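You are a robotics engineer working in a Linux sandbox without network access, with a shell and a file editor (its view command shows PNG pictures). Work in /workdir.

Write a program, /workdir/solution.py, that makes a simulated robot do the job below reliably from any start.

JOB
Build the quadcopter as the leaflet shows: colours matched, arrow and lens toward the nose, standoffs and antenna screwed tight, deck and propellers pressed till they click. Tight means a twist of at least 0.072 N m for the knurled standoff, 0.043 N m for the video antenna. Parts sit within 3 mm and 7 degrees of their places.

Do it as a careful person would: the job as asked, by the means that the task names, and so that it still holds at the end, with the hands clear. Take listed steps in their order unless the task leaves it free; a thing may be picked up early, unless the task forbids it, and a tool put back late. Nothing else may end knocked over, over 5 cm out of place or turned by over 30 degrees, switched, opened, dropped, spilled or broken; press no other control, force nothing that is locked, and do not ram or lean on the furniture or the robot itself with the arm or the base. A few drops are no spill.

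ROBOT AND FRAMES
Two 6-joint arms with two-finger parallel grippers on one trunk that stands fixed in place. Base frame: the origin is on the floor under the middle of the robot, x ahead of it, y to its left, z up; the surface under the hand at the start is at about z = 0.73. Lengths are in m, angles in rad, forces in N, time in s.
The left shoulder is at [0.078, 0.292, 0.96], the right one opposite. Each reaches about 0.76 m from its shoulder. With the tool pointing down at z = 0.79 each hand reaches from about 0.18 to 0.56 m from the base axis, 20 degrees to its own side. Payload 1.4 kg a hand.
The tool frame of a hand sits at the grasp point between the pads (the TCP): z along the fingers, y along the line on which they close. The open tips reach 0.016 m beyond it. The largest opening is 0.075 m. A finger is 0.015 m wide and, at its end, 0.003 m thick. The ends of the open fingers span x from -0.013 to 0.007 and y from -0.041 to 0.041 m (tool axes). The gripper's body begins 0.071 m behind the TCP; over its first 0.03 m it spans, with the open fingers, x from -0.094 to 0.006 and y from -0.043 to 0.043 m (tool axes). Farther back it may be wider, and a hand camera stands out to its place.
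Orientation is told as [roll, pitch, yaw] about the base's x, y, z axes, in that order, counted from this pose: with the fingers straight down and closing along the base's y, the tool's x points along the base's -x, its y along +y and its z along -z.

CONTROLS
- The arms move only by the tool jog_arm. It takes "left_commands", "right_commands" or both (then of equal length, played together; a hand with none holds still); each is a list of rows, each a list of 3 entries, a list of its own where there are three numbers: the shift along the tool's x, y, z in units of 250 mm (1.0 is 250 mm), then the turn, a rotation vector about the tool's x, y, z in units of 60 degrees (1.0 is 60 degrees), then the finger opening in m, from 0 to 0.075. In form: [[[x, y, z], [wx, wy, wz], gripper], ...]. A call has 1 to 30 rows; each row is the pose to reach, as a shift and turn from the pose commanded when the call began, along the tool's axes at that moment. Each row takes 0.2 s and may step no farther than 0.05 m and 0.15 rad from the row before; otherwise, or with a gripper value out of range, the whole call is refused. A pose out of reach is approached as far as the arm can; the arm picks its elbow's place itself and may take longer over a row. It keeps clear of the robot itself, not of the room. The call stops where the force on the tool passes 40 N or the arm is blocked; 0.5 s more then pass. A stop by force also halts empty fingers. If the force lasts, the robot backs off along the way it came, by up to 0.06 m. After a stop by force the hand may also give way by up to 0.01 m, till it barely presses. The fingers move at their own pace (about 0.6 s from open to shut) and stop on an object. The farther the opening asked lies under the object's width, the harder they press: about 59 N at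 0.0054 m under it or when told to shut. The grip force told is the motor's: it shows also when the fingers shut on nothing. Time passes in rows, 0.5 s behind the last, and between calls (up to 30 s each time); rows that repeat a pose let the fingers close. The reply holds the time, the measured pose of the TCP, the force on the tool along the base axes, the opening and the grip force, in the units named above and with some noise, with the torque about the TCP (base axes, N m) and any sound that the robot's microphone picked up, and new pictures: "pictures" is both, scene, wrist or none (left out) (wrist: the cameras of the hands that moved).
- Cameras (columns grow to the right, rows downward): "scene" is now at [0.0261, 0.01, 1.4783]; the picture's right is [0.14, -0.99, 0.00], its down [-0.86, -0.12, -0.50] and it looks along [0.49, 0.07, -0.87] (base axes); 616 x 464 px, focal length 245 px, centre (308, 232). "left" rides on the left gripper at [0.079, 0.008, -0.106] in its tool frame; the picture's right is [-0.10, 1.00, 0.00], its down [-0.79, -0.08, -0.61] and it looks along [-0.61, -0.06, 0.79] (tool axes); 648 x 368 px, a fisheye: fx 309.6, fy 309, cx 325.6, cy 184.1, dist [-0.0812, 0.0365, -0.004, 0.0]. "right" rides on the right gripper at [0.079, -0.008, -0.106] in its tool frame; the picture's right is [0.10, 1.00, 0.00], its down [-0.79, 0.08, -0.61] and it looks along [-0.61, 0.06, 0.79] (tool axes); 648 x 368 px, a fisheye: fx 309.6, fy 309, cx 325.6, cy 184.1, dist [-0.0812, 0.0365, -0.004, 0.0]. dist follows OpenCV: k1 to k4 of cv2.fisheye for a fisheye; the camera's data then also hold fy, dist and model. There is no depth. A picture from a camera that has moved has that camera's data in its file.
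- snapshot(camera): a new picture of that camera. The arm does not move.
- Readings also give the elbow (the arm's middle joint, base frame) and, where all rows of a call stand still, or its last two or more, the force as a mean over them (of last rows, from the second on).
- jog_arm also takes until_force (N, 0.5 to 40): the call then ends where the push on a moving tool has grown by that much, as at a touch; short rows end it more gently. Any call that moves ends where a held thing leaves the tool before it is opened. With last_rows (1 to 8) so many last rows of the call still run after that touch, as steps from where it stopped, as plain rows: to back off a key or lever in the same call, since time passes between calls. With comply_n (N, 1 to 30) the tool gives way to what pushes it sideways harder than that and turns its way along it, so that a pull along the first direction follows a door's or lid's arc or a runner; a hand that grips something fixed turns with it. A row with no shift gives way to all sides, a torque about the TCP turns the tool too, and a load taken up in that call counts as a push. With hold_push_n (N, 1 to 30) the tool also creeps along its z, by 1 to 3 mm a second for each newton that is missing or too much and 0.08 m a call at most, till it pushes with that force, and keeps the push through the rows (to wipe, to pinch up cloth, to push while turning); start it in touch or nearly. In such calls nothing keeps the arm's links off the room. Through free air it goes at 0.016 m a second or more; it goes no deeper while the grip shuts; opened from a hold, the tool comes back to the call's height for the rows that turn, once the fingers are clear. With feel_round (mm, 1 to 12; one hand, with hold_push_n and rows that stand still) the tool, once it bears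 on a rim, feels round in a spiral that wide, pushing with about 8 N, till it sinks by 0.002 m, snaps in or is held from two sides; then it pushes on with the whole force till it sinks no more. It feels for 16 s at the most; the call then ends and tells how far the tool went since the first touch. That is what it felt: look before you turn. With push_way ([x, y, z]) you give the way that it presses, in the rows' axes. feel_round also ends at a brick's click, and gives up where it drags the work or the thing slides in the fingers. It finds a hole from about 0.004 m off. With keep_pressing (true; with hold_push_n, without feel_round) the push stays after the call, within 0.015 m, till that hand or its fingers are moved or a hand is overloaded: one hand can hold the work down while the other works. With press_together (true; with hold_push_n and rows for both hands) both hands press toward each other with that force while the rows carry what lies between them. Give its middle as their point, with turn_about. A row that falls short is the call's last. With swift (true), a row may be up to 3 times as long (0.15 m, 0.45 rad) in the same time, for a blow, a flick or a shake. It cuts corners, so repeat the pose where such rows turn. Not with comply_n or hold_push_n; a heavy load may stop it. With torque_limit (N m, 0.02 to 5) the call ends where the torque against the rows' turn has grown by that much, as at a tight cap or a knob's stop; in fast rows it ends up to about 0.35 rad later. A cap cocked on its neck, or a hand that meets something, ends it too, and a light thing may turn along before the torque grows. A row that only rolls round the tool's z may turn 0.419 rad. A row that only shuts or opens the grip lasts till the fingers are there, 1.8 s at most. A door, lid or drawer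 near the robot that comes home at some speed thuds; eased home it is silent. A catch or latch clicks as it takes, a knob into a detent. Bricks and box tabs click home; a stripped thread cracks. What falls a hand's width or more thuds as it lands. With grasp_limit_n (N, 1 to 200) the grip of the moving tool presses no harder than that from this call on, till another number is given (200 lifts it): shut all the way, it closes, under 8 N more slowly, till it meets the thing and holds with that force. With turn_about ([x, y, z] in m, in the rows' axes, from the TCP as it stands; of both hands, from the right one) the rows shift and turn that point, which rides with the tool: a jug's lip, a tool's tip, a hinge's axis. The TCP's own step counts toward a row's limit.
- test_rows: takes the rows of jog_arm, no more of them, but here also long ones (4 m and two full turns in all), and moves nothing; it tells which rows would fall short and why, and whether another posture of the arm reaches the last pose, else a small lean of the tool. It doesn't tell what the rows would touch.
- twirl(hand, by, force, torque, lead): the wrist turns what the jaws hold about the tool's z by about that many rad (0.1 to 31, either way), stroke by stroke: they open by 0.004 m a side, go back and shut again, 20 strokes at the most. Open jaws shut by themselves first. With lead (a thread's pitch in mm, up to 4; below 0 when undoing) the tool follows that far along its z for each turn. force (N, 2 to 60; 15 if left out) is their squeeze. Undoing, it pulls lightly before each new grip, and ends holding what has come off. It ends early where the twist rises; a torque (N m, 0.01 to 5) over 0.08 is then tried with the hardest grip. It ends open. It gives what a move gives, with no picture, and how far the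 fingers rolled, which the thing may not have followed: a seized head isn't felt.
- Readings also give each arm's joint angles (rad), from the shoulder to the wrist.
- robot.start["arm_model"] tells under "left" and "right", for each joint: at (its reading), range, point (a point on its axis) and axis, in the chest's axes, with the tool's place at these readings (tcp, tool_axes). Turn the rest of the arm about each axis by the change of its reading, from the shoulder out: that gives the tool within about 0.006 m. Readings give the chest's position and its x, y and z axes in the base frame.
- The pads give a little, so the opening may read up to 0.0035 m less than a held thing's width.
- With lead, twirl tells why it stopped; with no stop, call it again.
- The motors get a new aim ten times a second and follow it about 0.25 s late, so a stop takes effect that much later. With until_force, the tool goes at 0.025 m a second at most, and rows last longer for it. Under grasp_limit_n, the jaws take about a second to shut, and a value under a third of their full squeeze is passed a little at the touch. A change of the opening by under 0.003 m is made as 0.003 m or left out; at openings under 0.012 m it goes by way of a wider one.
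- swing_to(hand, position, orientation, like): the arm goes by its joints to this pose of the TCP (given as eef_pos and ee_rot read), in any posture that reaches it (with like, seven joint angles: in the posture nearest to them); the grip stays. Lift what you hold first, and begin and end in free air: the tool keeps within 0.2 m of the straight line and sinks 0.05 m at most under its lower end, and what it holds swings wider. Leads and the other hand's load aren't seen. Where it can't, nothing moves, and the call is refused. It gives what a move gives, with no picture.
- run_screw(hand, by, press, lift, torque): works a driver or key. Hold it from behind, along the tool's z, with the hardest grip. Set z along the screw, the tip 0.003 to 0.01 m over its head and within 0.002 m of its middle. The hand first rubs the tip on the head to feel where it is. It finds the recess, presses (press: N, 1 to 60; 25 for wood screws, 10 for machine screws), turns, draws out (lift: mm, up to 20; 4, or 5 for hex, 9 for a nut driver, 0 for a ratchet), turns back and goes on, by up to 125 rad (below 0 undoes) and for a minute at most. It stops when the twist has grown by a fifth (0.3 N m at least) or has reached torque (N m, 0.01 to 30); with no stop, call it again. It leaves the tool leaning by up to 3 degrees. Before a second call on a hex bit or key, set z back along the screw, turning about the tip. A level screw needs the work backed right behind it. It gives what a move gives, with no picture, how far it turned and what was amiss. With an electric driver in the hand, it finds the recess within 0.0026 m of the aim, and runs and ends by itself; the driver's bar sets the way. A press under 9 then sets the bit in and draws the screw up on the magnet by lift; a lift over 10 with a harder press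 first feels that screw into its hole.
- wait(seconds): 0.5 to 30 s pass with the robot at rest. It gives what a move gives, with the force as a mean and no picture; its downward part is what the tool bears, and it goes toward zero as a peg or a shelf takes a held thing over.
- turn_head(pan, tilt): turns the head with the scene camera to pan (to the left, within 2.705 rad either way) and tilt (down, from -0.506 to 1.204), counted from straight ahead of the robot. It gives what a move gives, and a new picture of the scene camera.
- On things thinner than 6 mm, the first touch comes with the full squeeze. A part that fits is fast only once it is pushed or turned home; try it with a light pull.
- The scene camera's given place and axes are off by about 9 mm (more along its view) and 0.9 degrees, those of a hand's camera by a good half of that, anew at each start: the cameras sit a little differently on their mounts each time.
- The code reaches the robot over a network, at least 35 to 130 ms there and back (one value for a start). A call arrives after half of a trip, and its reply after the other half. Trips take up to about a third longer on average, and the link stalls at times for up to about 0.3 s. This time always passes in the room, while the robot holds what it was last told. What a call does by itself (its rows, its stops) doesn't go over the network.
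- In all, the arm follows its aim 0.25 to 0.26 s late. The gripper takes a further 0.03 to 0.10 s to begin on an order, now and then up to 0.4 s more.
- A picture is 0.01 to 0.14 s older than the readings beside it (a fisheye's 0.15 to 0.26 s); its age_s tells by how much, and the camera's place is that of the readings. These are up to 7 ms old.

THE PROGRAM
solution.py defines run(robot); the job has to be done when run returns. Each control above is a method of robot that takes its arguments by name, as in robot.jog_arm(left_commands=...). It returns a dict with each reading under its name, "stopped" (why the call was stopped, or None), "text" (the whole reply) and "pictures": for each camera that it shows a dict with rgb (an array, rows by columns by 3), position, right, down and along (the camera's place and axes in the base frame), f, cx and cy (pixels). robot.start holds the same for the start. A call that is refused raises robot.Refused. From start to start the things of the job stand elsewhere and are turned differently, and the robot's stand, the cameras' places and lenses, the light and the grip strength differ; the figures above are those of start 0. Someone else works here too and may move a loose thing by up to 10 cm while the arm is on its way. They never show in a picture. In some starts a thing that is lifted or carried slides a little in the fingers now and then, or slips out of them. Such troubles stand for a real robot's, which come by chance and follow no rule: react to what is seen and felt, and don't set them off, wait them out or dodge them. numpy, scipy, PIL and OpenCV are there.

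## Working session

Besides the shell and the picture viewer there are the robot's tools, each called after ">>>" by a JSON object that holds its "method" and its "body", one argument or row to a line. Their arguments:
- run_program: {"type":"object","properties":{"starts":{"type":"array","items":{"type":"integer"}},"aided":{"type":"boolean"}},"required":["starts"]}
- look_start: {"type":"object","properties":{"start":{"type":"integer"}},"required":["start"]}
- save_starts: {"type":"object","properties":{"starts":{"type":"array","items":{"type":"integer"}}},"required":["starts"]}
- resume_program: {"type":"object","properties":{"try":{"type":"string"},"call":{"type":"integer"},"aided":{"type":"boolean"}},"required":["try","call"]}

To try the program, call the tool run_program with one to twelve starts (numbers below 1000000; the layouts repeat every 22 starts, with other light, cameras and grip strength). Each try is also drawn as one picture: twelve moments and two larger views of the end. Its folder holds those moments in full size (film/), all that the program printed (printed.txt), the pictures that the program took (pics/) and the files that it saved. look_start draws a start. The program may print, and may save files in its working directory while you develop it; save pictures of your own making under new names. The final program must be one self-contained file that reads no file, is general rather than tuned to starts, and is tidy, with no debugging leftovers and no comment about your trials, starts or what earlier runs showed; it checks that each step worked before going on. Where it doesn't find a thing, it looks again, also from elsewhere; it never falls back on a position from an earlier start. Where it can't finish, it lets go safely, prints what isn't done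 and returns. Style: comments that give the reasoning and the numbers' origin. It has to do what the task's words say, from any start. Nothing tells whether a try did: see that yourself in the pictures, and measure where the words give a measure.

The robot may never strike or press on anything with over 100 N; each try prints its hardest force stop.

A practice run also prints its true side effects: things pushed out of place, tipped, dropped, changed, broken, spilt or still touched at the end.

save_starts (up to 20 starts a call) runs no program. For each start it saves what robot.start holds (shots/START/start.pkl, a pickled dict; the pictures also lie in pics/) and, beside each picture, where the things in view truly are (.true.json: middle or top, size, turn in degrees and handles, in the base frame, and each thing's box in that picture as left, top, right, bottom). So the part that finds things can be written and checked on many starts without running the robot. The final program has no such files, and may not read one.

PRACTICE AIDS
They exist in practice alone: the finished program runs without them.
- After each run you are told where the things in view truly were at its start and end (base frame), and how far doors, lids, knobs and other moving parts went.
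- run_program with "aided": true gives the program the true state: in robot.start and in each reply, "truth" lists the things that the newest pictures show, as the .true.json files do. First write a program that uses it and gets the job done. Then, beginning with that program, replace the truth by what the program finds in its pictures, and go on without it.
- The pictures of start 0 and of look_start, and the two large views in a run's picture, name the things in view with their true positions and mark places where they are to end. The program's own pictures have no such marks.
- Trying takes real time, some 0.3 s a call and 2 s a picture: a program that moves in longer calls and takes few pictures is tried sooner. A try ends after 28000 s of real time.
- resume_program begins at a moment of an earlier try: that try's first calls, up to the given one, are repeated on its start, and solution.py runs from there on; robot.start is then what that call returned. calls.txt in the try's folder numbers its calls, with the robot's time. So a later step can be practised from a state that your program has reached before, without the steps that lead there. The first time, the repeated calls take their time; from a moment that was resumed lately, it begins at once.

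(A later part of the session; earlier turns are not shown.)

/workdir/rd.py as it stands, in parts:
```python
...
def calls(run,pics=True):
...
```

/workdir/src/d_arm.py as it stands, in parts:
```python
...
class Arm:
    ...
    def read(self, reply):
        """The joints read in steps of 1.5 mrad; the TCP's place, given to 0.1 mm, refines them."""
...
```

```bash
cd /workdir && ls runs | tail -12; grep -n "SOUND" runs/021_start136/log.txt; n=$(grep -n "pop" runs/021_start136/log.txt | head -1 | cut -d: -f1); sed -n "$((n-22)),$((n+12))p" runs/021_start136/log.txt; cat src/d_arm.py
```

```text
019_start85
019_start91
020_start111
020_start114
020_start118
020_start123
020_start126
021_start116
021_start117
021_start119
021_start122
021_start136
836:986 1966   SOUND snap
897:1057 2101   SOUND snap
926:1092 2149   SOUND snap
928:1093 2150   SOUND pop
945:1109 2179   SOUND snap
976:1145 2255   SOUND snap
1069 2122   look left gap 13.1 F [2.0 -1.0 0.5]
1071 2123     fit fingers q0.73 n169  [0.0 0.0 0.0][0.0 0.0 0.0]
1071 2123     fit red propeller q0.61 n182  [-0.1 -0.0 -1.5][-0.3 0.2 -0.2]
1071 2123     fit red arm q0.74 n134  [-0.8 -1.3 0.2][0.3 -0.2 0.8]
1071 2123    off seat [-2.6 3.2 30.8][0.6 0.5 1.0]
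1073 2126    at [-1.8 0.9 7.2] lead 8.4 F [2.3 -0.3 4.3]
1077 2130    at [-0.4 0.3 7.0] lead 8.4 F [-2.7 0.4 3.6]
1078 2132    at [-0.3 0.9 6.9] lead 8.4 F [-1.4 0.9 4.4]
1078 2132    lowered False
1079 2133   look left gap 13.1 F [-0.8 0.2 -0.3]
1080 2133     fit fingers q0.70 n168  [0.0 0.0 0.0][-0.0 0.0 0.0]
1080 2133     fit red propeller q0.63 n168  [0.3 0.1 -0.5][-0.2 0.0 0.1]
1080 2133     fit red arm q0.76 n156  [-0.1 -0.1 0.0][0.0 -0.1 0.1]
1080 2133    off seat [-0.3 1.9 17.2][0.4 0.3 0.2]
1083 2137    at [1.0 1.0 7.2] lead 8.4 F [-1.3 0.4 4.8]
1086 2141    at [1.7 -0.7 7.4] lead 8.4 F [-0.8 1.0 4.3]
1089 2144    at [-0.3 -1.8 1.6] lead 8.4 F [-3.0 0.6 1.7]
1090 2146    at [0.2 -0.6 1.5] lead 8.4 F [0.0 -0.8 3.0]
1090 2146    lowered True
1091 2147    leant 11 F [-3.3 0.2 12.0] moved [-1.3 0.6 -3.1]
1092 2149   SOUND snap
1092 2149    leant 19 F [0.7 -0.1 19.1] moved [-0.4 -0.6 -2.5]
1093 2150   SOUND pop
1096 2154 STEP blue propeller cpu 162
1096 2154  plan blue propeller [520 533 739] left lean 7 cost 3.5 to 2 [386 284 770] pad [0.0 0.0 9.3] w 13
1097 2161   look left gap 29.2 F [2.9 0.7 -0.2]
1098 2161     fit fingers q0.88 n189  [0.0 0.0 0.0][-0.0 -0.0 0.0]
1098 2161     fit blue propeller q0.81 n182  [2.1 0.9 -0.0][0.0 0.3 -0.3]
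1100 2164    descended 1 [0.0 -0.4 -0.1] F [0.1 -0.4 0.8]
1101 2165  gripped, gap 13.1 of 13.1
1103 2171   look left gap 13.1 F [0.2 -0.1 0.5]
1104 2171     fit fingers q0.70 n171  [0.0 0.0 0.0][0.0 -0.0 0.0]
1104 2171     fit blue propeller q0.73 n197  [-0.6 0.1 -0.2][0.9 0.4 0.0]
1104 2171     fit blue arm q0.65 n61  [-1.5 0.1 -0.9][0.0 -0.1 0.1]
1104 2171    off seat [-1.0 1.2 29.6][0.1 0.9 0.1]


# ---------------------------------------------------------------------------
# The arms. Links and joint ranges are those of robot.start["arm_model"].
# ---------------------------------------------------------------------------

JOINT_LOW = np.array([-2.583, -1.536, 0.035, -1.536, 0.035, -2.059])
JOINT_HIGH = np.array([3.019, 2.059, 3.054, 1.536, 3.107, 2.059])
LINKS = np.array([(0.02, 0, 0), (0, 0, 0.264), (-0.06, 0, 0.245), (0, 0, 0.074), (0.044, 0, 0.1663)])
# The weights (N) that each joint bears: of the elbow, the two parts of the wrist, and the hand.
WEIGHTS = np.triu(np.ones((6, 4)), -1)[[0, 1, 2, 3, 4, 4]] * (12.3, 4.9, 3.9, 6.9)
# How far a joint trails its aim while it moves (rad): its friction over its stiffness (N m/rad). The shoulder's
# friction grows with its load (rad for each N m). A joint sticks and slips, so a step finer than FINEST does more harm than good.
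TRAIL = np.array([0.0028, 0.0056, 0.006, 0.0044, 0.0055, 0.005])
TRAIL_BY_LOAD = np.array([0, 0.0009, 0, 0, 0, 0])
STIFFNESS = np.array([80, 80, 80, 10, 10, 10])
FINEST = np.array([0.0012, 0.0008, 0.001, 0.0015, 0.0025, 0.003])
# The robot doesn't tell its aim. That drifts a little with each move, and after a stop it is only roughly known.
DRIFT, LOST = spread(0.3, 0.3, 0.03, 0.03), spread(4, 4, 0.5, 0.5)
WIDEST = 0.075
FULL = 200  # as a limit to the grip's force, this lifts it
DOWN = np.diag([-1.0, 1.0, -1.0])  # the tool's axes with the fingers straight down
BALLS = np.r_[np.full(12, 0.042), 0.072, 0.042, 0.042]  # radii
# The robot refuses poses at which it would meet itself. By test_rows, it takes its open hand as these balls (place in
# the tool's axes, and radius), and its trunk ends in a shelf with this front, underside and top. That is true to 4 mm.
HAND_BALLS = np.array([(83, 0, -127, 25), (-45, 0, -115, 53)] + [
    (x, side * y, z, r) for side in (1, -1) for x, y, z, r in ((-86, 55, -62, 19), (-2, 38, 0, 20), (-2, 52, -56, 22), (-36, 28, -59, 46))]) * MM
SHELF = (0.156, 0.796, 0.857)


class Arm:
    """The kinematics of one arm, its readings, and what it was last told."""

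    def __init__(self, name, reply):
        self.name = name
        self.side = 1 if name == "right" else -1
        self.base = np.array([0.06, -0.3 * self.side, 0.96])
        self.parked = np.array([-0.1 if name == "right" else -0.5, 0.1, 1.7, 1.25, np.pi / 2, 0])
        self.read(reply)
        self.aim, self.opening, self.limit = self.q.copy(), min(self.gap, WIDEST), FULL
        self.doubt, self.step = LOST, np.zeros(6)  # the aim's covariance, and the joints' last step if it was a free one
        self.wary = 0.0  # more room to keep from the robot's own body, after it has refused a pose

    def chain(self, q):
        """Points on the six joint axes, the axes, and the tool's pose."""
        A = rot_z(self.side * q[..., 0])
        p = self.base + A @ LINKS[0]
        points, axes = [self.base + 0 * p], [self.side * A[..., 2]]
        for k in (1, 2, 3):
            points.append(p)
            axes.append(A[..., 1])
            A = A @ rot_y(q[..., k])
            p = p + A @ LINKS[k]
        B = A @ rot_x(self.side * (q[..., 4] - np.pi / 2)) @ rot_z(self.side * q[..., 5])
        axes += [self.side * A[..., 0], self.side * B[..., 2]]
        return np.stack(points + [p, p], axis=-2), np.stack(axes, axis=-2), pose(B, p + B @ LINKS[4])

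    def forward(self, q):
        return self.chain(q)[2]

    def jacobian(self, q, point):
        points, axes, _ = self.chain(q)
        return np.vstack([np.cross(axes, point - points).T, axes.T])

    def loads(self, q):
        """Roughly, the torques of the arm's weight, taken to sit at the elbow, the wrist and the hand."""
        points, axes, T = self.chain(q)
        masses = np.concatenate([points[..., 2:5, :], (T @ (-0.03, 0, -0.1, 1))[..., None, :3]], axis=-2)
        moments = WEIGHTS @ masses - WEIGHTS.sum(axis=1)[:, None] * points
        return moments[..., 0] * axes[..., 1] - moments[..., 1] * axes[..., 0]

    def balls(self, q):
        """The middles of balls that cover the arm from the shoulder to the wrist, then the palm, the camera and the fingers."""
        points, axes, T = self.chain(q)
        shoulder, elbow, fourth, wrist = (points[..., k, :] for k in (1, 2, 3, 4))
        links = [a + (b - a) * k / 4 for a, b in ((shoulder, elbow), (elbow, fourth)) for k in range(4)]
        hand = [(T @ (x, 0, z, 1))[..., :3] for x, z in ((-0.044, -0.085), (0.07, -0.113), (-0.01, -0.02))]
        return np.stack([shoulder - 0.06 * UP] + links + [fourth, wrist, wrist - 0.063 * self.side * axes[..., 4, :]] + hand, axis=-2)

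    def clearance(self, q, gap):
        """The room between the hand and the robot's own upper arm and trunk."""
        T, links = self.forward(q), self.balls(q)
        at = HAND_BALLS[:, :3] @ T[..., :3, :3].swapaxes(-1, -2) + T[..., None, :3, 3]
        at += np.sign(HAND_BALLS[:, 1:2]) * (T[..., :3, 1] * (np.maximum(np.asarray(gap)[..., None], 0.04) - WIDEST) / 2)[..., None, :]
        x, _, z = np.moveaxis(np.concatenate([at, links[..., 9:12, :]], axis=-2), -1, 0)
        shelf = np.hypot(np.maximum(x - SHELF[0], 0), z - np.clip(z, *SHELF[1:]))
        own = distances(links[..., :8, :], at).min(axis=-2) - BALLS[0] - HAND_BALLS[:, 3]
        return np.minimum(own.min(axis=-1), (shelf - np.r_[HAND_BALLS[:, 3], BALLS[9:12]]).min(axis=-1))

    def trail(self, q):
        return TRAIL + TRAIL_BY_LOAD * np.abs(self.loads(q))

    def bend(self, q, point, force):
        """How far past its place each joint is aimed for a push straight down at that point of the tool: by its share
        of the push over its stiffness. So the soft wrist doesn't tip what it holds or push it sideways."""
        points, axes, T = self.chain(q)
        levers = (T @ np.r_[point, 1])[..., None, :3] - points
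        return force * (levers[..., 0] * axes[..., 1] - levers[..., 1] * axes[..., 0]) / STIFFNESS

    def inverse(self, T):
        """The elbow-up joint angles for a tool pose; out of reach, the elbow is straight."""
        wrist = T[..., :3, 3] - T[..., :3, :3] @ LINKS[4] - self.base
        heading = np.arctan2(wrist[..., 1], wrist[..., 0])
        M = rot_z(-heading) @ T[..., :3, :3]
        pitch = np.arctan2(M[..., 0, 2], M[..., 2, 2]) % (2 * np.pi)
        out = np.hypot(wrist[..., 0], wrist[..., 1]) - LINKS[0, 0] - LINKS[3, 2] * np.sin(pitch)
        up = wrist[..., 2] - LINKS[3, 2] * np.cos(pitch)
        a, b = LINKS[1, 2], np.hypot(LINKS[2, 0], LINKS[2, 2])
        bend = np.arccos(np.clip((out * out + up * up - a * a - b * b) / (2 * a * b), -1, 1))
        shoulder = np.arctan2(out, up) - np.arctan2(b * np.sin(bend), a + b * np.cos(bend))
        elbow = bend + np.arctan2(-LINKS[2, 0], LINKS[2, 2])
        return np.stack([self.side * heading, shoulder, elbow, pitch - shoulder - elbow,
                         np.pi / 2 - self.side * np.arcsin(np.clip(M[..., 1, 2], -1, 1)),
                         self.side * np.arctan2(M[..., 1, 0], M[..., 1, 1])], axis=-1)

    def read(self, reply):
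        """The joints read in steps of 1.5 mrad; the TCP's place, given to 0.1 mm, refines them."""
        q = np.delete(reply[self.name + "_joint angles"], 2)
        p = self.forward(q)[:3, 3]
        J = self.jacobian(q, p)[:3]
        miss = np.array(reply[self.name + "_eef_pos"]) - p
        self.q = q + J.T @ np.linalg.solve(J @ J.T + np.eye(3) * 0.1 ** 2, miss)
        self.gap = reply[self.name + "_finger_gap"]
        self.squeeze = reply[self.name + "_finger_force"]
        self.force = np.array(reply.get(self.name + "_mean force") or reply[self.name + "_ft_force"])
        self.torque = np.array(reply[self.name + "_wrist_torque"])

    def aims_along(self, path):
        """Aims that draw each joint along the path against its friction; one that is there is left alone."""
        aims, aim, at = [], self.q, self.q
        for q, trail in zip(path, self.trail(np.array(path))):
            moves = np.abs(q - at) > FINEST
            aim = np.where(moves, q + np.sign(q - at) * trail, aim)
            at = np.where(moves, q, at)
            aims.append(aim)
        return aims

    def learn(self):
        """In free air the aim lies just ahead of each joint's last step, give or take 2.5 mrad and 0.6 mm."""
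        trail, moved_on = self.trail(self.q), np.abs(self.step) > 0.003
        miss = np.where(moved_on, self.q + np.sign(self.step) * trail, np.clip(self.aim, self.q - 1.5 * trail, self.q + 1.5 * trail)) - self.aim
        if np.abs(miss).max() > 0.02 and norm(self.force) < 6:  # far more than friction explains
            self.doubt = 25 * LOST
        G = np.linalg.inv(self.jacobian(self.q, self.forward(self.q)[:3, 3]))
        H = G * (miss != 0)[:, None]
        gain = self.doubt @ H.T @ np.linalg.inv(H @ (self.doubt + spread(0.6, 0.6, 0, 0)) @ H.T + np.eye(6) * 0.0025 ** 2)
        self.aim, self.doubt, self.step = self.aim + G @ gain @ miss, self.doubt - gain @ H @ self.doubt, np.zeros(6)

    def fill(self, aims):
        """The aims with more between them, so that no row passes 0.05 m or 0.15 rad."""
        rows, last = [], self.aim
        for aim in np.clip(aims, JOINT_LOW + 0.01, JOINT_HIGH - 0.01):
            for n in range(1, 200):
                between = np.linspace(last, aim, n + 1)
                poses = self.forward(between)
                steps = np.array([step_between(A, B) for A, B in zip(poses, poses[1:])]).reshape(-1, 2, 3)
                if (np.linalg.norm(steps, axis=2) < (0.048, 0.144)).all():
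                    break
            rows += list(between[1:])
            last = aim
        return rows

    def rows(self, aims, opening):
        poses = inv(self.forward(self.aim)) @ self.forward(np.array(aims))
        return [[(T[:3, 3] / 0.25).tolist(), (vector_of(T[:3, :3]) / (60 * DEG)).tolist(), float(opening)]
                for T in poses]
```

```bash
cd /workdir && cat src/c_parts.py src/i_grips.py; cat lb.py
```

```text
# ---------------------------------------------------------------------------
# The things of the job, measured in close pictures (mm). Each has z up as it
# is built in; the frame's nose, the arrow and the lens point along y.
# ---------------------------------------------------------------------------

DIAGONALS = [np.pi / 4 + k * np.pi / 2 for k in range(4)]
PATCHES = ["red", "blue", "red", "blue"]
STUD, PEG, PIN, MOTOR = 33.94, 16.97, 18.38, 127.3  # from the frame's middle, along a diagonal
BED = 14.3  # the frame's upper face
# The leaflet is an A3 sheet; the middles of its figures and of its blank spots, leftward and upward.
LEAFLET_LEAN = rot_y(30 * DEG)
FIGURES = [(164, 219), (-159, 222), (164, 120), (83, 132), (4, 132), (-78, 125), (-159, 130), (165, 36), (42, 50), (-119, 46)]
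BLANKS = [(102, 78), (-18, 78), (102, 18), (-18, 18), (-60, 46), (-180, 46), (192, 18), (138, 18), (110, 156), (32, 156),
          (-24, 156), (108, 106), (56, 106), (-22, 106), (-130, 282), (-180, 282), (-60, 20), (-180, 76)]


def fourfold(*solids):
    return [turned(solid, rot_z(a)) for a in DIAGONALS for solid in solids]


def post(x, r, z0, z1, paint="steel"):
    return lathe(x, 0, [(r, z0), (r, z1 - 1), (r - 1, z1)], paint, 12)


def hole(x, r, z):
    return rod(x, 0, r, z, z + 0.05, "hole", 12)


def frame_solids():
    body = [(s * x, t * y) for s in (1, -1) for t in (1, -1) for x, y in ((32, 34), (18, 42.5))]
    solids = [prism(body, BED - 3, BED, "black"), box(-18, 18, -88, 78, BED - 3, BED, "black")]
    solids += [turned(box(10, 38.2, -6.15, 6.15, BED, BED + 0.1, paint), rot_z(a))
               for a, paint in zip(DIAGONALS, PATCHES)]
    solids += fourfold(post(STUD, 2, BED, BED + 16.5), post(PEG, 1.6, BED, BED + 6.3),
                       rod(34.5, 0, 5.7, 0, BED - 3, "hole"))
    solids += [box(-11.6, 11.6, y - 4.7, y + 4.7, 0, BED - 3, "hole") for y in (64, -72)]
    solids += fence(12, 49, 73, 2.5, BED, BED + 9, "orange")[:3] + [box(-12, 12, 73, 75.5, BED, BED + 4.3, "orange")]
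    solids += fence(14, -63, -45, 2.5, BED, BED + 8, "orange")
    return solids + [rod(0, -79, 6, BED, BED + 4, "brass"), rod(0, -79, 2.7, BED + 4, BED + 10, "brass", 12)]


def motor_arm_solids(paint):
    """Along x, with the origin where the frame's middle will be."""
    top = BED + 5.2
    return [box(11, MOTOR, -7.95, 7.95, BED, top, "black"), rod(MOTOR, 0, 14.9, BED - 0.3, top - 0.3, "black", 24),
            rod(MOTOR, 0, 13.4, top - 0.3, 24, "hole", 24),
            lathe(MOTOR, 0, [(13.7, 24), (13.7, 37), (11.5, 39.1)], paint, 24), post(MOTOR, 2, 39.1, 47.5),
            box(71.9, 84.2, -8.4, 8.4, BED - 0.45, top + 0.45, paint), hole(PEG, 2.2, top), hole(STUD, 2.2, top),
            lathe(MOTOR, 0, [(8.5, -0.3), (11.1, BED - 0.3)], "hole")]


def propeller_solids(paint, twist):
    blade = np.array([(x, s * w, 3.44 + s * w * twist + d) for x, w in ((5.6, 4.1), (27.7, 8), (50, 5.9), (62, 1.95))
                      for s in (1, -1) for d in (-0.6, 0.6)]), paint
    return [lathe(0, 0, [(6.55, 0), (6.55, 12), (5.6, 15.2), (3.1, 17.3)], paint), blade, turned(blade, rot_z(np.pi))]


def bevelled(x, y, height, e, paint):
    return np.array([(s * (x - a), t * (y - b), z) for s in (1, -1) for t in (1, -1)
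                     for a, b, d in ((0, e, e), (e, 0, e), (e, e, 0)) for z in (d, height - d)]), paint


def power_board_solids():
    chips = [box(x - 2.4, x + 2.4, y - 2, y + 2, 8.8, 8.9, "chip") for x in (-7, 0, 7) for y in (-13, -5, 5, 13)]
    pads = [box(x - 2.1, x + 2.1, -9.5, 9.5, 8.8, 8.9, "pad") for x in (-15.6, 15.6)]
    return [box(-18, 18, -18, 18, 0, 7.4, "slate"), box(-18, 18, -18, 18, 7.4, 8.8, "green")] + chips + pads + fourfold(hole(PIN, 1.75, 8.8))


def finger_solids(side):
    """One finger in the tool's axes, with its pad at y = 0."""
    kink = [(-25.8, 0.6, -9), (-25.8, 3.6, -9), (6, 0.5, -9), (6, 6.5, -9)]
    tip = [(x, y, z) for x, z in ((-7.4, 16), (4.5, 16), (6, 14)) for y in (0.4, 2.7)]
    back = [(-48, 0.9, -39.2), (-48, 11, -39.2), (-48, 2.4, -60), (-48, 22, -60)]
    root = [(5.7, 0.7, -60), (6.8, 22.9, -51), (6, 25.8, -60)]
    slide = [(x, y, z) for x, z in ((-62, -47), (-95, -54), (-95, -66), (-48, -66)) for y in (0, 20)]
    return [turned((np.array(points, float) * [1, side, 1], "finger"), rot_y(0.5 * DEG), (0.3, 0, 0))
            for points in (tip + kink, kink + back + root, back + slide)]


SHAPES = {
    "frame": Shape(frame_solids()),
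    "red arm": Shape(motor_arm_solids("red")),
    "blue arm": Shape(motor_arm_solids("blue")),
    "clamp plate": Shape([box(-29, 29, -29, 29, 0, 3, "grey")] + fourfold(hole(STUD, 2.2, 3), rod(PIN, 0, 1.3, 3, 25.5, "steel", 12))),
    "standoff": Shape([lathe(0, 0, [(5.2, 0), (6, 8), (6, 22), (5.2, 30)], "brass"), post(0, 2, 30, 36), hole(0, 2.2, -0.05)]),
    "power board": Shape(power_board_solids()),
    "flight controller": Shape([box(-18, 18, -18, 18, 0, 11.5, "purple"), box(-3.5, 3.5, -15, 1, 11.5, 11.6, "label"),
                                prism([(-9.8, 1), (9.8, 1), (0, 15.4)], 11.5, 11.6, "label")] + fourfold(hole(PIN, 1.8, 11.5))),
    "receiver": Shape([bevelled(13, 8, 19, 0.8, "yellow")]),
    "nose camera": Shape([box(-11, 11, -11, 11, 0, 22.4, "white"), turned(rod(0, 0, 6.4, 11, 22.3, "hole"), rot_x(-np.pi / 2), (0, 0, 12.5))]),
    "antenna": Shape([lathe(0, 0, [(6, 0), (6, 8), (3.3, 10.7)], "brass"), rod(0, 0, 2.25, 10.7, 54.3, "black", 12),
                      lathe(0, 0, [(6, 54.3), (7.5, 55.8), (7.5, 70.8), (6, 72.3)], "teal")]),
    "deck": Shape([box(-29, 29, -35, 35, 0, 3, "black")] + fence(15.8, -31, 31, 3, 3, 12.6, "orange") + fourfold(hole(STUD, 2.75, 3))),
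    "battery": Shape([bevelled(15, 30, 27.3, 1.6, "pack"), box(-11.2, 11.2, -23.4, 23.4, 27.3, 27.4, "print")]),
    "red propeller": Shape(propeller_solids("red", 0.32)),
    "blue propeller": Shape(propeller_solids("blue", -0.32)),
    "bar": Shape([box(-111.5, 111.5, -12.5, 12.5, 0, 11.5, "white")], 2.5),
    "stand": Shape([box(-102.5, 102.5, -35, 35, 0, 2, "white")] + [box(x - 20.5, x + 20.5, -20.5, 20.5, 2, 11, "white") for x in (-57, 57)], 2.5),
    "rack": Shape([box(-113, 113, -20, 20, 0, 2, "white")] + [rod(46 * k, 0, 1.5, 2, 8, "white", 6) for k in range(-2, 3)], 2.5),
    "leaflet": Shape([turned(box(0, 1, -210, 210, 0, 297, "white"), LEAFLET_LEAN)], 8),
    "table": Shape([box(-352, 352, -510, 510, -25, 0, "table")], 8),
}
# The things and their numbers, those that are easiest to tell first.
KINDS = {"frame": 1, "red arm": 2, "blue arm": 2, "red propeller": 2, "blue propeller": 2, "deck": 1,
         "flight controller": 1, "power board": 1, "receiver": 1, "battery": 1, "antenna": 1, "standoff": 4,
         "stand": 1, "bar": 1, "rack": 1, "clamp plate": 1, "nose camera": 1}
FLAT = ("stand", "bar", "rack")  # things may lie on these
FIXED = FLAT + ("leaflet",)
LANDMARKS = ("frame", "red propeller", "blue propeller", "power board", "receiver", "battery")
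SYMMETRY = {"clamp plate": 4, "power board": 2, "receiver": 2, "battery": 2, "deck": 2, "red propeller": 2,
            "blue propeller": 2, "standoff": 16, "antenna": 16, "stand": 2, "bar": 2, "rack": 2}
# In how many turns each is tried once it is found, as its outline from above hardly tells them apart.
TURNS = {"frame": 2, "flight controller": 4, "power board": 2, "receiver": 6, "nose camera": 12, "battery": 4}
# Where things go: what bears them, their places on it (mm), and from how far above these they are guided.
CORNERS = [(STUD * np.cos(a), STUD * np.sin(a)) for a in DIAGONALS]
SEATS = {
    "red arm": ("frame", [pose(rot_z(a)) for a in DIAGONALS[::2]], 16.5),
    "blue arm": ("frame", [pose(rot_z(a)) for a in DIAGONALS[1::2]], 16.5),
    "clamp plate": ("frame", [pose(None, (0, 0, 20.7 * MM))], 10.1),
    "standoff": ("frame", [pose(None, np.array([x, y, 23.7]) * MM) for x, y in CORNERS], 7.1),
    "power board": ("clamp plate", [pose(None, (0, 0, 3 * MM))], 22.5),
    "flight controller": ("clamp plate", [pose(None, (0, 0, 11.8 * MM))], 13.7),
    "receiver": ("frame", [pose(None, np.array([0, -54, BED]) * MM)], 8),
    "nose camera": ("frame", [pose(None, np.array([0, 61, BED]) * MM)], 9),
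    "antenna": ("frame", [pose(None, np.array([0, -79, 18.8]) * MM)], 6.8),
    "deck": ("frame", [pose(None, (0, 0, 53.7 * MM))], 6),
    "battery": ("deck", [pose(None, (0, 0, 3 * MM))], 9.6),
    "red propeller": ("red arm", [pose(None, np.array([MOTOR, 0, 39.1]) * MM)], 8.4),
    "blue propeller": ("blue arm", [pose(None, np.array([MOTOR, 0, 39.1]) * MM)], 8.4),
}
FINGERS = [Shape(finger_solids(side), 1.5) for side in (1, -1)]
PALM = Shape([box(-94, 7, -44, 44, -84, -61, "finger"), rod(-44, 0, 30, -198, -84, "finger")], 8)
for _finger in FINGERS:  # only the free ends are true enough to be fitted
    _finger.rank[(_finger.points[:, 2] < -0.05) | (_finger.points[:, 0] < -0.04)] = np.inf


# ---------------------------------------------------------------------------
# The ways to hold each thing, and the ways it can lie.
# ---------------------------------------------------------------------------

def across_y(width, x0, x1, z0, z1):
    """Two faces for the pads: the pose of a rectangle midway between them, its size, and their distance (mm)."""
    return [(pose(None, np.array([(x0 + x1) / 2, 0, (z0 + z1) / 2]) * MM), (x1 - x0, z1 - z0), width)]


def spun(pinches, turn, x=0):
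    return [(pose(rot_z(turn), (x * MM, 0, 0)) @ T, size, width) for T, size, width in pinches]


def across_x(*numbers):
    return spun(across_y(*numbers), np.pi / 2)


def all_round(width, z0, z1, x=0):
    return [pinch for k in range(8) for pinch in spun(across_y(width, -1.5, 1.5, z0, z1), k * np.pi / 8, x)]


def square(width, z0, z1):
    return across_y(width, -width / 2, width / 2, z0, z1) + across_x(width, -width / 2, width / 2, z0, z1)


PINCHES = {
    "frame": across_x(64, -34, 34, BED - 3, BED) + across_x(29, 47, 73, BED, BED + 9) + across_x(33, -65, -43, BED, BED + 8),
    "clamp plate": square(58, 0, 3) + [pinch for a in DIAGONALS for pinch in spun(across_y(28.6, 11.5, 14.5, 3, 25.5), a - np.pi / 4)]
    + [pinch for a in DIAGONALS[:2] for pinch in spun(across_y(39.4, -1.5, 1.5, 3, 25.5), a)],
    "standoff": all_round(12, 0, 30) + [(pose(rot_x(np.pi / 2), (0, 0, 18 * MM)), (7, 7), 36)],
    "power board": square(36, 0, 8.8),
    "flight controller": square(36, 0, 11.5),
    "receiver": across_y(16, -13, 13, 0, 19) + across_x(26, -8, 8, 0, 19),
    "nose camera": across_x(22, -11, 11, 0, 22.4),
    "antenna": all_round(15, 55.8, 70.8),
    "deck": across_x(37.6, -34, 34, 3, 12.6) + across_y(68, -18, 18, 3, 12.6),
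    "battery": across_x(30, -28, 28, 1.6, 25.7) + across_y(60, -13, 13, 1.6, 25.7),
}
for _colour in ("red", "blue"):
    PINCHES[_colour + " arm"] = across_y(15.9, 42, 71, BED, BED + 5.2) + all_round(27.4, 24, 37, MOTOR)
    PINCHES[_colour + " propeller"] = all_round(13.1, 0, 12)
PAD_MIDDLE = np.array([-0.0015, 0, 0.010])  # of the circle that fits into the end of a pad
SPARE = 0.0035  # between an open finger and the thing
# What is screwed is held from straight above, with the fingertips at this height (mm): on a standoff, over the plate's pins.
SCREWED = {"standoff": 24.3, "antenna": 58}
PRESSED = ("deck", "red propeller", "blue propeller")


@lru_cache(None)
def centre_of_mass(shape):
    return np.average(shape.middles, axis=0, weights=[ConvexHull(points).volume for points, _ in shape.solids])


@lru_cache(None)
def grips(kind):
    """The tool's poses in the thing's axes, the widths, and the costs. A grip is the better the more
    of the pads it uses, against turning too, and the nearer it is to the middle of the weight."""
    x, z = (v.ravel() for v in np.meshgrid(np.arange(-25, 6, 1.0), np.arange(-8.5, 16, 1.0)))
    pad = np.c_[x, 0 * x, z][x > -7.4 - 0.736 * (16 - z)] * MM - PAD_MIDDLE
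    leans = np.array([rot_y(k * 7.5 * DEG) @ DOWN @ flip for k in range(48) for flip in (np.eye(3), rot_z(np.pi))])
    weight, found, known = centre_of_mass(SHAPES[kind]), [], {}
    for T, size, width in PINCHES[kind]:
        if size not in known:
            half = np.array(size) / 2
            u = np.linspace(-1, 1, 2 * int(min(half[0] / 4, 3)) + 3) * (half[0] - 2) if half[0] > 4 else (-4.6, -3.3, 0, 3.3, 4.6)
            v = np.linspace(-half[1] + min(6.3, half[1] * 4), half[1] + 4.8, 5 + int(half[1] / 2))
            spots = np.array([(a, 0, b) for a in u for b in v]) * MM
            on = (pad @ leans.transpose(0, 2, 1))[:, None] + spots[:, None]
            inside = (np.abs(on[..., ::2]) < half * MM).all(axis=-1)
            area = inside.sum(axis=-1)
            # On a narrow face the pad needn't reach beyond the middle.
            i, j = np.nonzero((area >= 12) & ((half[0] > 4) | (np.outer(leans[:, 0, 2], spots[:, 0]) < -0.3 * np.abs(spots[:, 0]) + 1e-9)))
            on, inside, area = on[i, j], inside[i, j, :, None], area[i, j]
            middle = (on * inside).sum(axis=1) / area[:, None]
            lever_arm = np.sqrt((((on - middle[:, None]) * inside) ** 2).sum(axis=(1, 2)) / area)
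            known[size] = pose(leans[i], spots[j] - leans[i] @ PAD_MIDDLE), middle, 25 / area + 0.003 / lever_arm
        poses, middle, cost = known[size]
        off = np.linalg.norm(apply(T, middle) - weight, axis=1)
        found.append((T @ poses, np.full(len(cost), width * MM), cost + off / 0.04 + (size[0] < 8 and width > 20) * 3))
    if kind in SCREWED:
        poses = pose(rot_z(np.arange(24) * 15 * DEG) @ DOWN, (0, 0, (SCREWED[kind] + 16) * MM))
        found.append((poses, np.full(24, PINCHES[kind][0][2] * MM), np.full(24, 2.0)))
    return [np.concatenate(column) for column in zip(*found)]


@lru_cache(None)
def rests(kind):
    """The turns in which the thing lies stably, the most upright first: on those faces of its hull that its weight is over."""
    shape = SHAPES[kind]
    hull, weight = ConvexHull(shape.corners), centre_of_mass(shape)
    normals, offsets = hull.equations[:, :3], hull.equations[:, 3]
    feet = weight - normals * (normals @ weight + offsets)[:, None]
    stable = (feet @ normals.T + offsets).max(axis=1) < 1e-6
    areas = np.linalg.norm(np.cross(*np.diff(shape.corners[hull.simplices], axis=1).transpose(1, 0, 2)), axis=1)
    areas = (normals @ normals.T > 0.9995) @ areas
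    downs = []
    for i in np.argsort(-areas):
        if stable[i] and areas[i] > areas.max() / 8 and all((spins(kind) @ normals[i] @ down).max() < np.cos(20 * DEG) for down in downs):
            downs.append(normals[i])
    return [swing(down, -UP) if down[2] < 0.999 else rot_x(np.pi) for down in sorted(downs, key=lambda down: down[2])]
# helpers for looking at logged runs
exec(open('boot.py').read())
exec(open('devtail.py').read().split('class Recorder')[0])
class Log:
    def __init__(s,run):
        s.run=run=glob.glob('runs/%s*'%run.replace('_','_start'))[0][5:];s.C={(c[5] if len(c)>5 else i):c for i,c in enumerate(calls(run,False))};s.S=[]
        f=open(f'runs/{run}/states.pkl','rb')
        while True:
            try: s.S.append(pickle.load(f))
            except (EOFError,pickle.UnpicklingError): break
        s.W=World([Arm(n,s.C[min(s.C)][2]) for n in('left','right')])
    def at(s,n):
        c=[x for x in s.S if x[0]<=n][-1];set_state(s.W,c[2]);return s.W
    def look(s,n,fingers=True):
        "state at look n and its picture"
        c=[x for x in s.S if x[0]<=n and x[1].startswith('look')][-1];W=s.W;set_state(W,c[2]);h=W.hands[c[1]=='look right']
        k=min(i for i in s.C if i>c[0] and s.C[i][0]=='snapshot')
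        for i in range(c[0]+1,k):
            for x in W.hands: x.arm.read(s.C[i][2]);x.stand(x.arm.q,x.arm.gap)
        d=dict(s.C[k][2]['pictures'][h.name]);d['rgb']=cv2.imdecode(d['rgb'],1);p=Picture(h,d);p.beside=W.other(h).pieces();p.develop()
        if fingers: W.observe_fingers(p)
        return W,h,p
    def looks(s): return [x[0] for x in s.S if x[1].startswith('look')]
def full(p,W=None,things=(),sc=2,text=''):
    im=cv2.resize((255*(p.rgb[:,:,::-1]/255.)**.7).astype(np.uint8),None,fx=sc,fy=sc,interpolation=cv2.INTER_CUBIC)
    for t in things:
        e=Outline(p,t.pieces(),p.hand.pieces()+[x for o in W.known(t) for x in o.pieces()])
        for q in (e.uv+.5)*sc-.5: cv2.circle(im,(int(round(q[0]*16)),int(round(q[1]*16))),14,(0,255,0),-1,cv2.LINE_AA,4)
    im=np.ascontiguousarray(im[::-1,::-1]);cv2.putText(im,text,(3,14),0,.5,(0,255,255),1);return im
def ortho(p,T,half,z=0,size=400,grid=5,axes=(0,1),centre=(0,0)):
    u,v=np.meshgrid(np.linspace(-half,half,size)+centre[0],np.linspace(half,-half,size)+centre[1]);P=np.full((size,size,3),z,float);P[...,axes[0]]=u;P[...,axes[1]]=v
    im=sample(p.rgb,p.project(apply(T,P*MM)),cv2.INTER_CUBIC)[...,::-1];im=(255*(im/max(1.,np.percentile(im,99))).clip(0,1)**.8).astype(np.uint8)
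    for a in np.arange(-200,200,grid):
        for b in np.arange(-200,200,grid):
            x,y=(a-centre[0]+half)/(2*half)*(size-1),(half-b+centre[1])/(2*half)*(size-1)
            if 0<=x<size and 0<=y<size: cv2.circle(im,(int(round(x)),int(round(y))),1 if a or b else 3,(0,0,255) if a%10==0 and b%10==0 else (255,255,0),-1)
    return im
def fmt(v,k=1,d=1): return '['+' '.join('%.*f'%(d,x) for x in np.ravel(v)/k)+']'
def fstep(d): return fmt(d[:3],MM)+fmt(d[3:],DEG)
def crop(p,at,size=300,half=75,text='',W=None,things=()):
    im=full(p,W,things,2);uv=p.project(np.array([at]))[0]*2;H,Wd=im.shape[:2];c=np.array([Wd-uv[0],H-uv[1]])
    M=np.array([[1,0,2*half-c[0]],[0,1,2*half-c[1]]])*size/(4*half);im=cv2.warpAffine(im,M,(size,size),flags=cv2.INTER_CUBIC);cv2.putText(im,text,(3,14),0,.5,(0,255,255),1);return im
def sheet(ims,cols):
    ims=list(ims)+[ims[0]*0]*(-len(ims)%cols);cv2.imwrite('v/a.png',np.vstack([np.hstack(ims[k:k+cols]) for k in range(0,len(ims),cols)]))
def nearest(W,kind,at): return min(W.all(kind),key=lambda t:norm(t.middle-at))
```

```bash
cd /workdir && cat > e1.py <<'E'
exec(open('lb.py').read())
import glob,os
for d in sorted(glob.glob('runs/02[01]_start*')+glob.glob('runs/019_start*')):
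    r=d[5:].replace('start','')
    C={(c[5] if len(c)>5 else i):c for i,c in enumerate(calls(d[5:],False))}
    for n,c in C.items():
        if isinstance(c[2],dict) and c[2].get('heard') and ('snap' in str(c[2]['heard']) or 'pop' in str(c[2]['heard'])):
            h='left' if 'left_commands' in c[1] else 'right'
            if r in('021_136','021_116'):
                print(r,n,repr(c[2]['heard']))
                if 'pop' in str(c[2]['heard']):
                    for k in range(n-4,n+4):
                        x=C[k][2];print(k,C[k][0],x['clock'],x[h+'_eef_pos'],x[h+'_ee_rot'],x[h+'_ft_force'],x[h+'_finger_gap'],x.get('heard'));
                    print(C[n][2]['text'][:600])
                    print(C[n][1])
E
./py e1.py
```

```text
021_116 1017 'snap'
021_116 1122 'snap'
021_116 1174 'snap'
021_116 1193 'snap'
021_116 1210 'snap'
021_136 986 'snap'
021_136 1057 'snap'
021_136 1092 'snap'
021_136 1093 'pop'
1089 jog_arm 2144.4 [0.5535, 0.2216, 0.7887] [0.019, -0.176, 0.438] [-3.0, 0.6, 1.7] 0.0131 None
1090 jog_arm 2145.6 [0.5539, 0.2228, 0.7886] [0.019, -0.176, 0.44] [0.0, -0.8, 3.0] 0.0131 None
1091 jog_arm 2147.2 [0.5525, 0.2234, 0.7855] [0.024, -0.171, 0.44] [-3.3, 0.2, 12.0] 0.0131 None
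1092 jog_arm 2148.8 [0.5522, 0.2228, 0.783] [0.023, -0.173, 0.438] [0.7, -0.1, 19.1] 0.0131 snap
1093 jog_arm 2150.2 [0.5535, 0.2233, 0.7876] [0.019, -0.176, 0.441] [-2.4, -0.3, 1.5] 0.0131 pop
1094 jog_arm 2151.3 [0.5541, 0.224, 0.7895] [0.018, -0.178, 0.441] [3.0, -0.2, -0.5] 0.0131 None
1095 jog_arm 2152.7 [0.5543, 0.2235, 0.789] [0.018, -0.178, 0.441] [1.9, -0.3, 0.5] 0.0182 None
1096 jog_arm 2154.1 [0.5543, 0.2236, 0.8329] [0.017, -0.18, 0.441] [-0.9, 0.0, -0.3] 0.0182 None
clock: 2150.2
left_eef_pos: [0.5535, 0.2233, 0.7876]
left_ee_rot: [0.019, -0.176, 0.441]
left_ft_force: [-2.4, -0.3, 1.5]
left_wrist_torque: [0.03, -0.04, 0.03]
left_finger_gap: 0.0131
left_finger_force: 59.5
left_joint angles: [0.143, 1.098, 0.0, 0.904, 1.002, 1.682, 0.579]
left_elbow: [0.3119, 0.2642, 1.0798]
right_eef_pos: [0.3349, -0.3289, 0.9818]
right_ee_rot: [0.003, -0.1, -0.105]
right_ft_force: [-0.1, -0.3, 0.5]
right_wrist_torque: [0.01, -0.01, 0.04]
right_finger_gap: 0.0353
right_finger_force: 0.0
right_joint angles: [-0.108, 0.091, 0.0, 1.71, 1.239, 1.567, -0.002]
right_elbow: [0.10
{'left_commands': [[[-0.058218337894355265, -0.026275387950746354, -0.0964577977905452], [0.03591717263707308, -0.04984224846405861, -0.0067304086231820956], 0.0], [[-0.1120909851351195, -0.049067409123697114, -0.19721134862236367], [0.07180506948209266, -0.09973070006277338, -0.013290094753355818], 0.0], [[-0.16135436383943125, -0.06825102260315852, -0.30193179520671665], [0.10765872872560674, -0.14966809665067546, -0.019680456673966618], 0.0], [[-0.16135436383943125, -0.06825102260315852, -0.30193179520671665], [0.10765872872560674, -0.14966809665067546, -0.019680456673966618], 0.0]]}
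021_136 1109 'snap'
021_136 1145 'snap'
```

```bash
cd /workdir && for d in runs/02[01]_start*; do grep -B3 -A3 "SOUND snap" $d/log.txt | grep -E "leant|SOUND" | awk '{ if ($3=="SOUND") printf "*%s* ", $4; else printf "%s:F%s dz%s | ", $4, $8, $12 } END {print ""}' | tr -d ']' | sed 's/11:/\n11:/g' | grep -v '^$' | sed "s/^/$(basename $d | cut -c10-) /"; done | head -60
```

```text
111 11:F12.9 dz-1.4 | *snap* 19:F19.8 dz-1.9 | 
111 11:F12.6 dz-3.3 | *snap* 19:F17.9 dz-3.1 | 
111 11:F10.0 dz-3.5 | *snap* 19:F18.9 dz-3.0 | 
111 11:F11.5 dz-2.3 | 19:F17.9 dz-1.5 | *snap* 27:F25.6 dz-2.9 | 
111 11:F12.7 dz-2.0 | *snap* 19:F19.7 dz-2.1 | 
114 11:F12.0 dz-3.4 | *snap* 19:F19.8 dz-5.5 | 
114 11:F8.9 dz-2.3 | *snap* 19:F17.3 dz-1.8 | *snap* 
114 11:F10.7 dz-4.3 | 
114 11:F11.8 dz-2.3 | *snap* 19:F18.9 dz-1.8 | 
114 11:F11.6 dz-2.5 | *snap* 19:F19.6 dz-3.3 | 
118 11:F11.2 dz-1.9 | *snap* 19:F18.8 dz-2.4 | 
118 11:F11.5 dz-2.9 | *snap* 19:F20.2 dz-2.4 | 
118 11:F11.6 dz-2.1 | *snap* 19:F20.1 dz-2.8 | 
118 11:F12.9 dz-2.0 | *snap* 19:F18.5 dz-1.7 | 
118 11:F11.1 dz-3.8 | *snap* 19:F3.3 dz2.4 | 
123 11:F12.6 dz-2.5 | *snap* 19:F18.0 dz-2.5 | 
123 11:F13.6 dz-0.9 | *snap* 19:F20.1 dz-1.8 | 
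123 11:F13.0 dz-2.1 | *snap* 19:F19.5 dz-2.6 | 
123 11:F13.7 dz-1.4 | *snap* 19:F17.9 dz-1.7 | *snap* 
123 11:F10.5 dz-4.5 | 
126 11:F11.8 dz-1.7 | *snap* 19:F18.6 dz-1.8 | 
126 11:F11.6 dz-1.0 | *snap* 19:F18.3 dz-1.6 | 
126 11:F12.6 dz-3.9 | *snap* 19:F5.4 dz2.2 | 
126 11:F12.1 dz-2.6 | *snap* 19:F18.1 dz-2.5 | 
126 11:F10.9 dz-2.8 | *snap* 19:F18.3 dz-2.2 | 
116 11:F10.5 dz-2.3 | *snap* 19:F18.1 dz-2.8 | 
116 11:F10.7 dz-4.4 | 19:F19.2 dz-3.5 | *snap* 
116 11:F10.7 dz-3.6 | *snap* 19:F18.7 dz-3.4 | 
116 11:F11.4 dz-2.4 | *snap* 19:F19.6 dz-2.0 | 
116 11:F13.2 dz-5.1 | *snap* 19:F3.9 dz3.2 | 
117 11:F11.4 dz-1.6 | *snap* 19:F19.9 dz-2.2 | 
117 11:F11.7 dz-1.3 | 19:F17.5 dz-1.0 | *snap* 27:F25.2 dz-1.8 | 
117 11:F10.6 dz-3.5 | 19:F18.3 dz-2.9 | *snap* 27:F22.9 dz-6.3 | 
117 11:F10.1 dz-3.6 | *snap* 19:F19.8 dz-2.8 | 
117 11:F13.1 dz-1.8 | 19:F18.9 dz-1.4 | *snap* 27:F25.9 dz-2.4 | 
119 11:F12.4 dz-3.0 | *snap* 19:F18.3 dz-3.3 | 
119 11:F11.9 dz-1.3 | *snap* 19:F19.5 dz-1.9 | 
119 11:F11.7 dz-6.0 | *snap* 19:F3.0 dz3.1 | 
119 11:F11.2 dz-2.0 | *snap* 19:F18.9 dz-2.3 | 
119 11:F12.1 dz-3.8 | *snap* 19:F19.4 dz-2.6 | 
122 11:F13.0 dz-1.6 | *snap* 19:F19.8 dz-1.9 | 
122 11:F13.3 dz-2.5 | *snap* 19:F19.5 dz-1.4 | 
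122 11:F11.5 dz-2.8 | *snap* 19:F20.6 dz-2.4 | 
122 11:F11.6 dz-5.7 | *snap* 19:F18.3 dz-2.8 | 
122 11:F11.1 dz-0.9 | *snap* 19:F18.1 dz-1.4 | 
136 11:F12.8 dz-3.9 | *snap* 19:F2.7 dz2.9 | *snap* 
136 11:F11.0 dz-2.8 | 
136 11:F12.0 dz-3.1 | *snap* 19:F19.1 dz-2.5 | *pop* 
136 11:F12.6 dz-2.1 | *snap* 19:F18.7 dz-1.9 | 
136 11:F12.6 dz-2.2 | *snap* 19:F20.6 dz-3.6 | 
```

```bash
cd /workdir && for s in 021_start136 021_start119 021_start116 020_start126 020_start118; do grep -B5 -A4 -E "leant 19 F \[[^ ]+ [^ ]+ [0-9]\.[0-9]\]" runs/$s/log.txt | cut -c1-200; echo; done; grep -B8 -A14 "1122 .*SOUND" runs/021_start116/log.txt | cut -c1-160
```

```text
984 1962    at [0.1 0.7 0.7] lead 6.0 F [-2.0 -2.5 2.1]
984 1962    lowered True
985 1964    leant 11 F [-1.2 -0.4 12.8] moved [0.2 -2.7 -3.9]
986 1966   STOP stopped in row 5 (right hand): the arm was blocked; the commanded pose is now the measured one
986 1966   SOUND snap
986 1966    leant 19 F [0.3 0.4 2.7] moved [-0.0 2.2 2.9]
990 1971 STEP battery cpu 147
992 1989   look right gap 11.9 F [-2.6 0.3 1.5]
994 1990     fit fingers q0.70 n171  [0.0 0.0 0.0][-0.0 -0.0 0.0]
994 1990     fit battery q0.87 n214  [-0.3 0.4 0.8][0.2 -0.1 -0.2]

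1024 1871    at [-1.5 0.7 2.2] lead 8.4 F [-1.9 1.1 3.0]
1024 1871    lowered True
1025 1872    leant 11 F [0.0 1.7 11.7] moved [-3.4 -1.1 -6.0]
1026 1875   STOP stopped in row 5 (left hand): the arm was blocked; the commanded pose is now the measured one
1026 1875   SOUND snap
1026 1875    leant 19 F [-1.4 1.7 3.0] moved [3.5 0.8 3.1]
1030 1879 STEP blue propeller cpu 124
1030 1879  plan blue propeller [567 215 739] left lean 15 cost 3.9 to 2 [316 -25 770] pad [0.0 0.0 10.8] w 13
1031 1884   look left gap 29.4 F [-0.4 0.5 -0.4]
1032 1884     fit fingers q0.76 n186  [0.0 0.0 0.0][0.0 -0.0 0.0]

1208 2225    at [0.5 -0.6 1.2] lead 8.4 F [0.6 -1.5 3.7]
1208 2225    lowered True
1209 2226    leant 11 F [0.8 -1.0 13.2] moved [-1.8 1.6 -5.1]
1210 2228   STOP stopped in row 5 (left hand): the arm was blocked; the commanded pose is now the measured one
1210 2228   SOUND snap
1210 2228    leant 19 F [-0.4 0.4 3.9] moved [0.8 -1.8 3.2]
1214 2233 STEP confirm cpu 155
1216 2243   look right gap 39.7 F [-1.8 -1.7 -0.7]
1218 2244     fit fingers q0.84 n171  [0.0 0.0 0.0][-0.0 -0.0 -0.0]
1219 2249   look right gap 39.7 F [-1.2 -0.3 -0.3]

1008 2018    at [1.2 0.7 1.8] lead 8.4 F [-0.4 0.5 2.2]
1008 2018    lowered True
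1009 2019    leant 11 F [-0.1 0.2 12.6] moved [-1.7 2.0 -3.9]
1010 2022   STOP stopped in row 5 (left hand): the arm was blocked; the commanded pose is now the measured one
1010 2022   SOUND snap
1010 2022    leant 19 F [-0.7 0.5 5.4] moved [1.4 -1.5 2.2]
1014 2026 STEP blue propeller cpu 197
1014 2026  plan blue propeller [629 281 739] left lean 23 cost 4.7 to 0 [457 113 771] pad [0.0 0.0 10.8] w 13
1015 2031   look left gap 28.8 F [-2.1 0.3 0.1]
1016 2031     fit fingers q0.81 n187  [0.0 0.0 0.0][-0.0 -0.0 0.0]

1081 2119    at [-0.7 0.8 0.7] lead 8.4 F [0.2 -1.7 3.5]
1081 2119    lowered True
1082 2121    leant 11 F [-0.1 1.3 11.1] moved [-2.9 -0.4 -3.8]
1083 2123   STOP stopped in row 5 (left hand): the arm was blocked; the commanded pose is now the measured one
1083 2123   SOUND snap
1083 2123    leant 19 F [-0.1 1.6 3.3] moved [2.4 0.2 2.4]
1087 2128 STEP confirm cpu 178
1090 2142   look right gap 40.3 F [-0.1 -0.7 0.6]
1092 2143     fit fingers q0.58 n184  [0.0 0.0 0.0][0.0 -0.0 -0.0]
1094 2156   look right gap 40.3 F [0.5 0.3 0.7]

1113 2083    at [-0.4 0.1 6.9] lead 8.4 F [-1.2 -1.2 2.6]
1114 2084    at [1.2 -0.2 6.8] lead 8.4 F [-2.7 -1.5 2.5]
1114 2084    lowered False
1118 2088    at [-1.3 -0.1 4.4] lead 8.4 F [0.0 -0.6 0.6]
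1119 2090    at [-0.0 -1.6 1.5] lead 8.4 F [-1.4 0.2 2.3]
1119 2090    lowered True
1120 2091    leant 11 F [-2.8 -0.7 10.7] moved [-3.4 -0.5 -4.4]
1121 2093    leant 19 F [0.3 -0.2 19.2] moved [-2.5 -2.6 -3.5]
1122 2094   SOUND snap
1125 2098   look right gap 18.6 F [-0.7 -0.5 -1.2]
1127 2099     fit fingers q0.61 n234  [0.0 0.0 0.0][-0.0 0.0 -0.0]
1127 2099     fit red arm q0.79 n120  [0.0 -1.1 -0.3][0.3 0.1 0.1]
1127 2099    frame at [367.4 -51.5 730.4] -2.1
1127 2099     fit red propeller q0.74 n155  [-0.3 1.2 -0.6][-0.1 0.2 -1.1]
1127 2099    sits True [-0.5 -0.2 0.7][-0.8 -0.0 1.3]
1127 2099     fit red propeller q0.73 n157  [0.5 0.1 0.2][0.1 0.0 -0.1]
1127 2099  plan red propeller [461 35 780] left lean 7 cost 2.8 to 0 [461 35 771] pad [-0.0 -0.0 9.3] w 13
1129 2109   look left gap 29.5 F [-2.7 1.1 0.4]
1131 2110     fit fingers q0.79 n182  [0.0 0.0 0.0][-0.0 0.0 0.0]
1131 2110     fit red propeller q0.73 n155  [1.3 0.8 0.4][-0.6 0.3 -0.3]
1133 2113    descended 1 [2.1 -0.5 0.4] F [-0.7 0.7 0.2]
1134 2114  gripped, gap 12.7 of 13.1
1135 2115    leant 11 F [-1.1 -0.2 11.4] moved [-0.1 2.3 -3.1]
```

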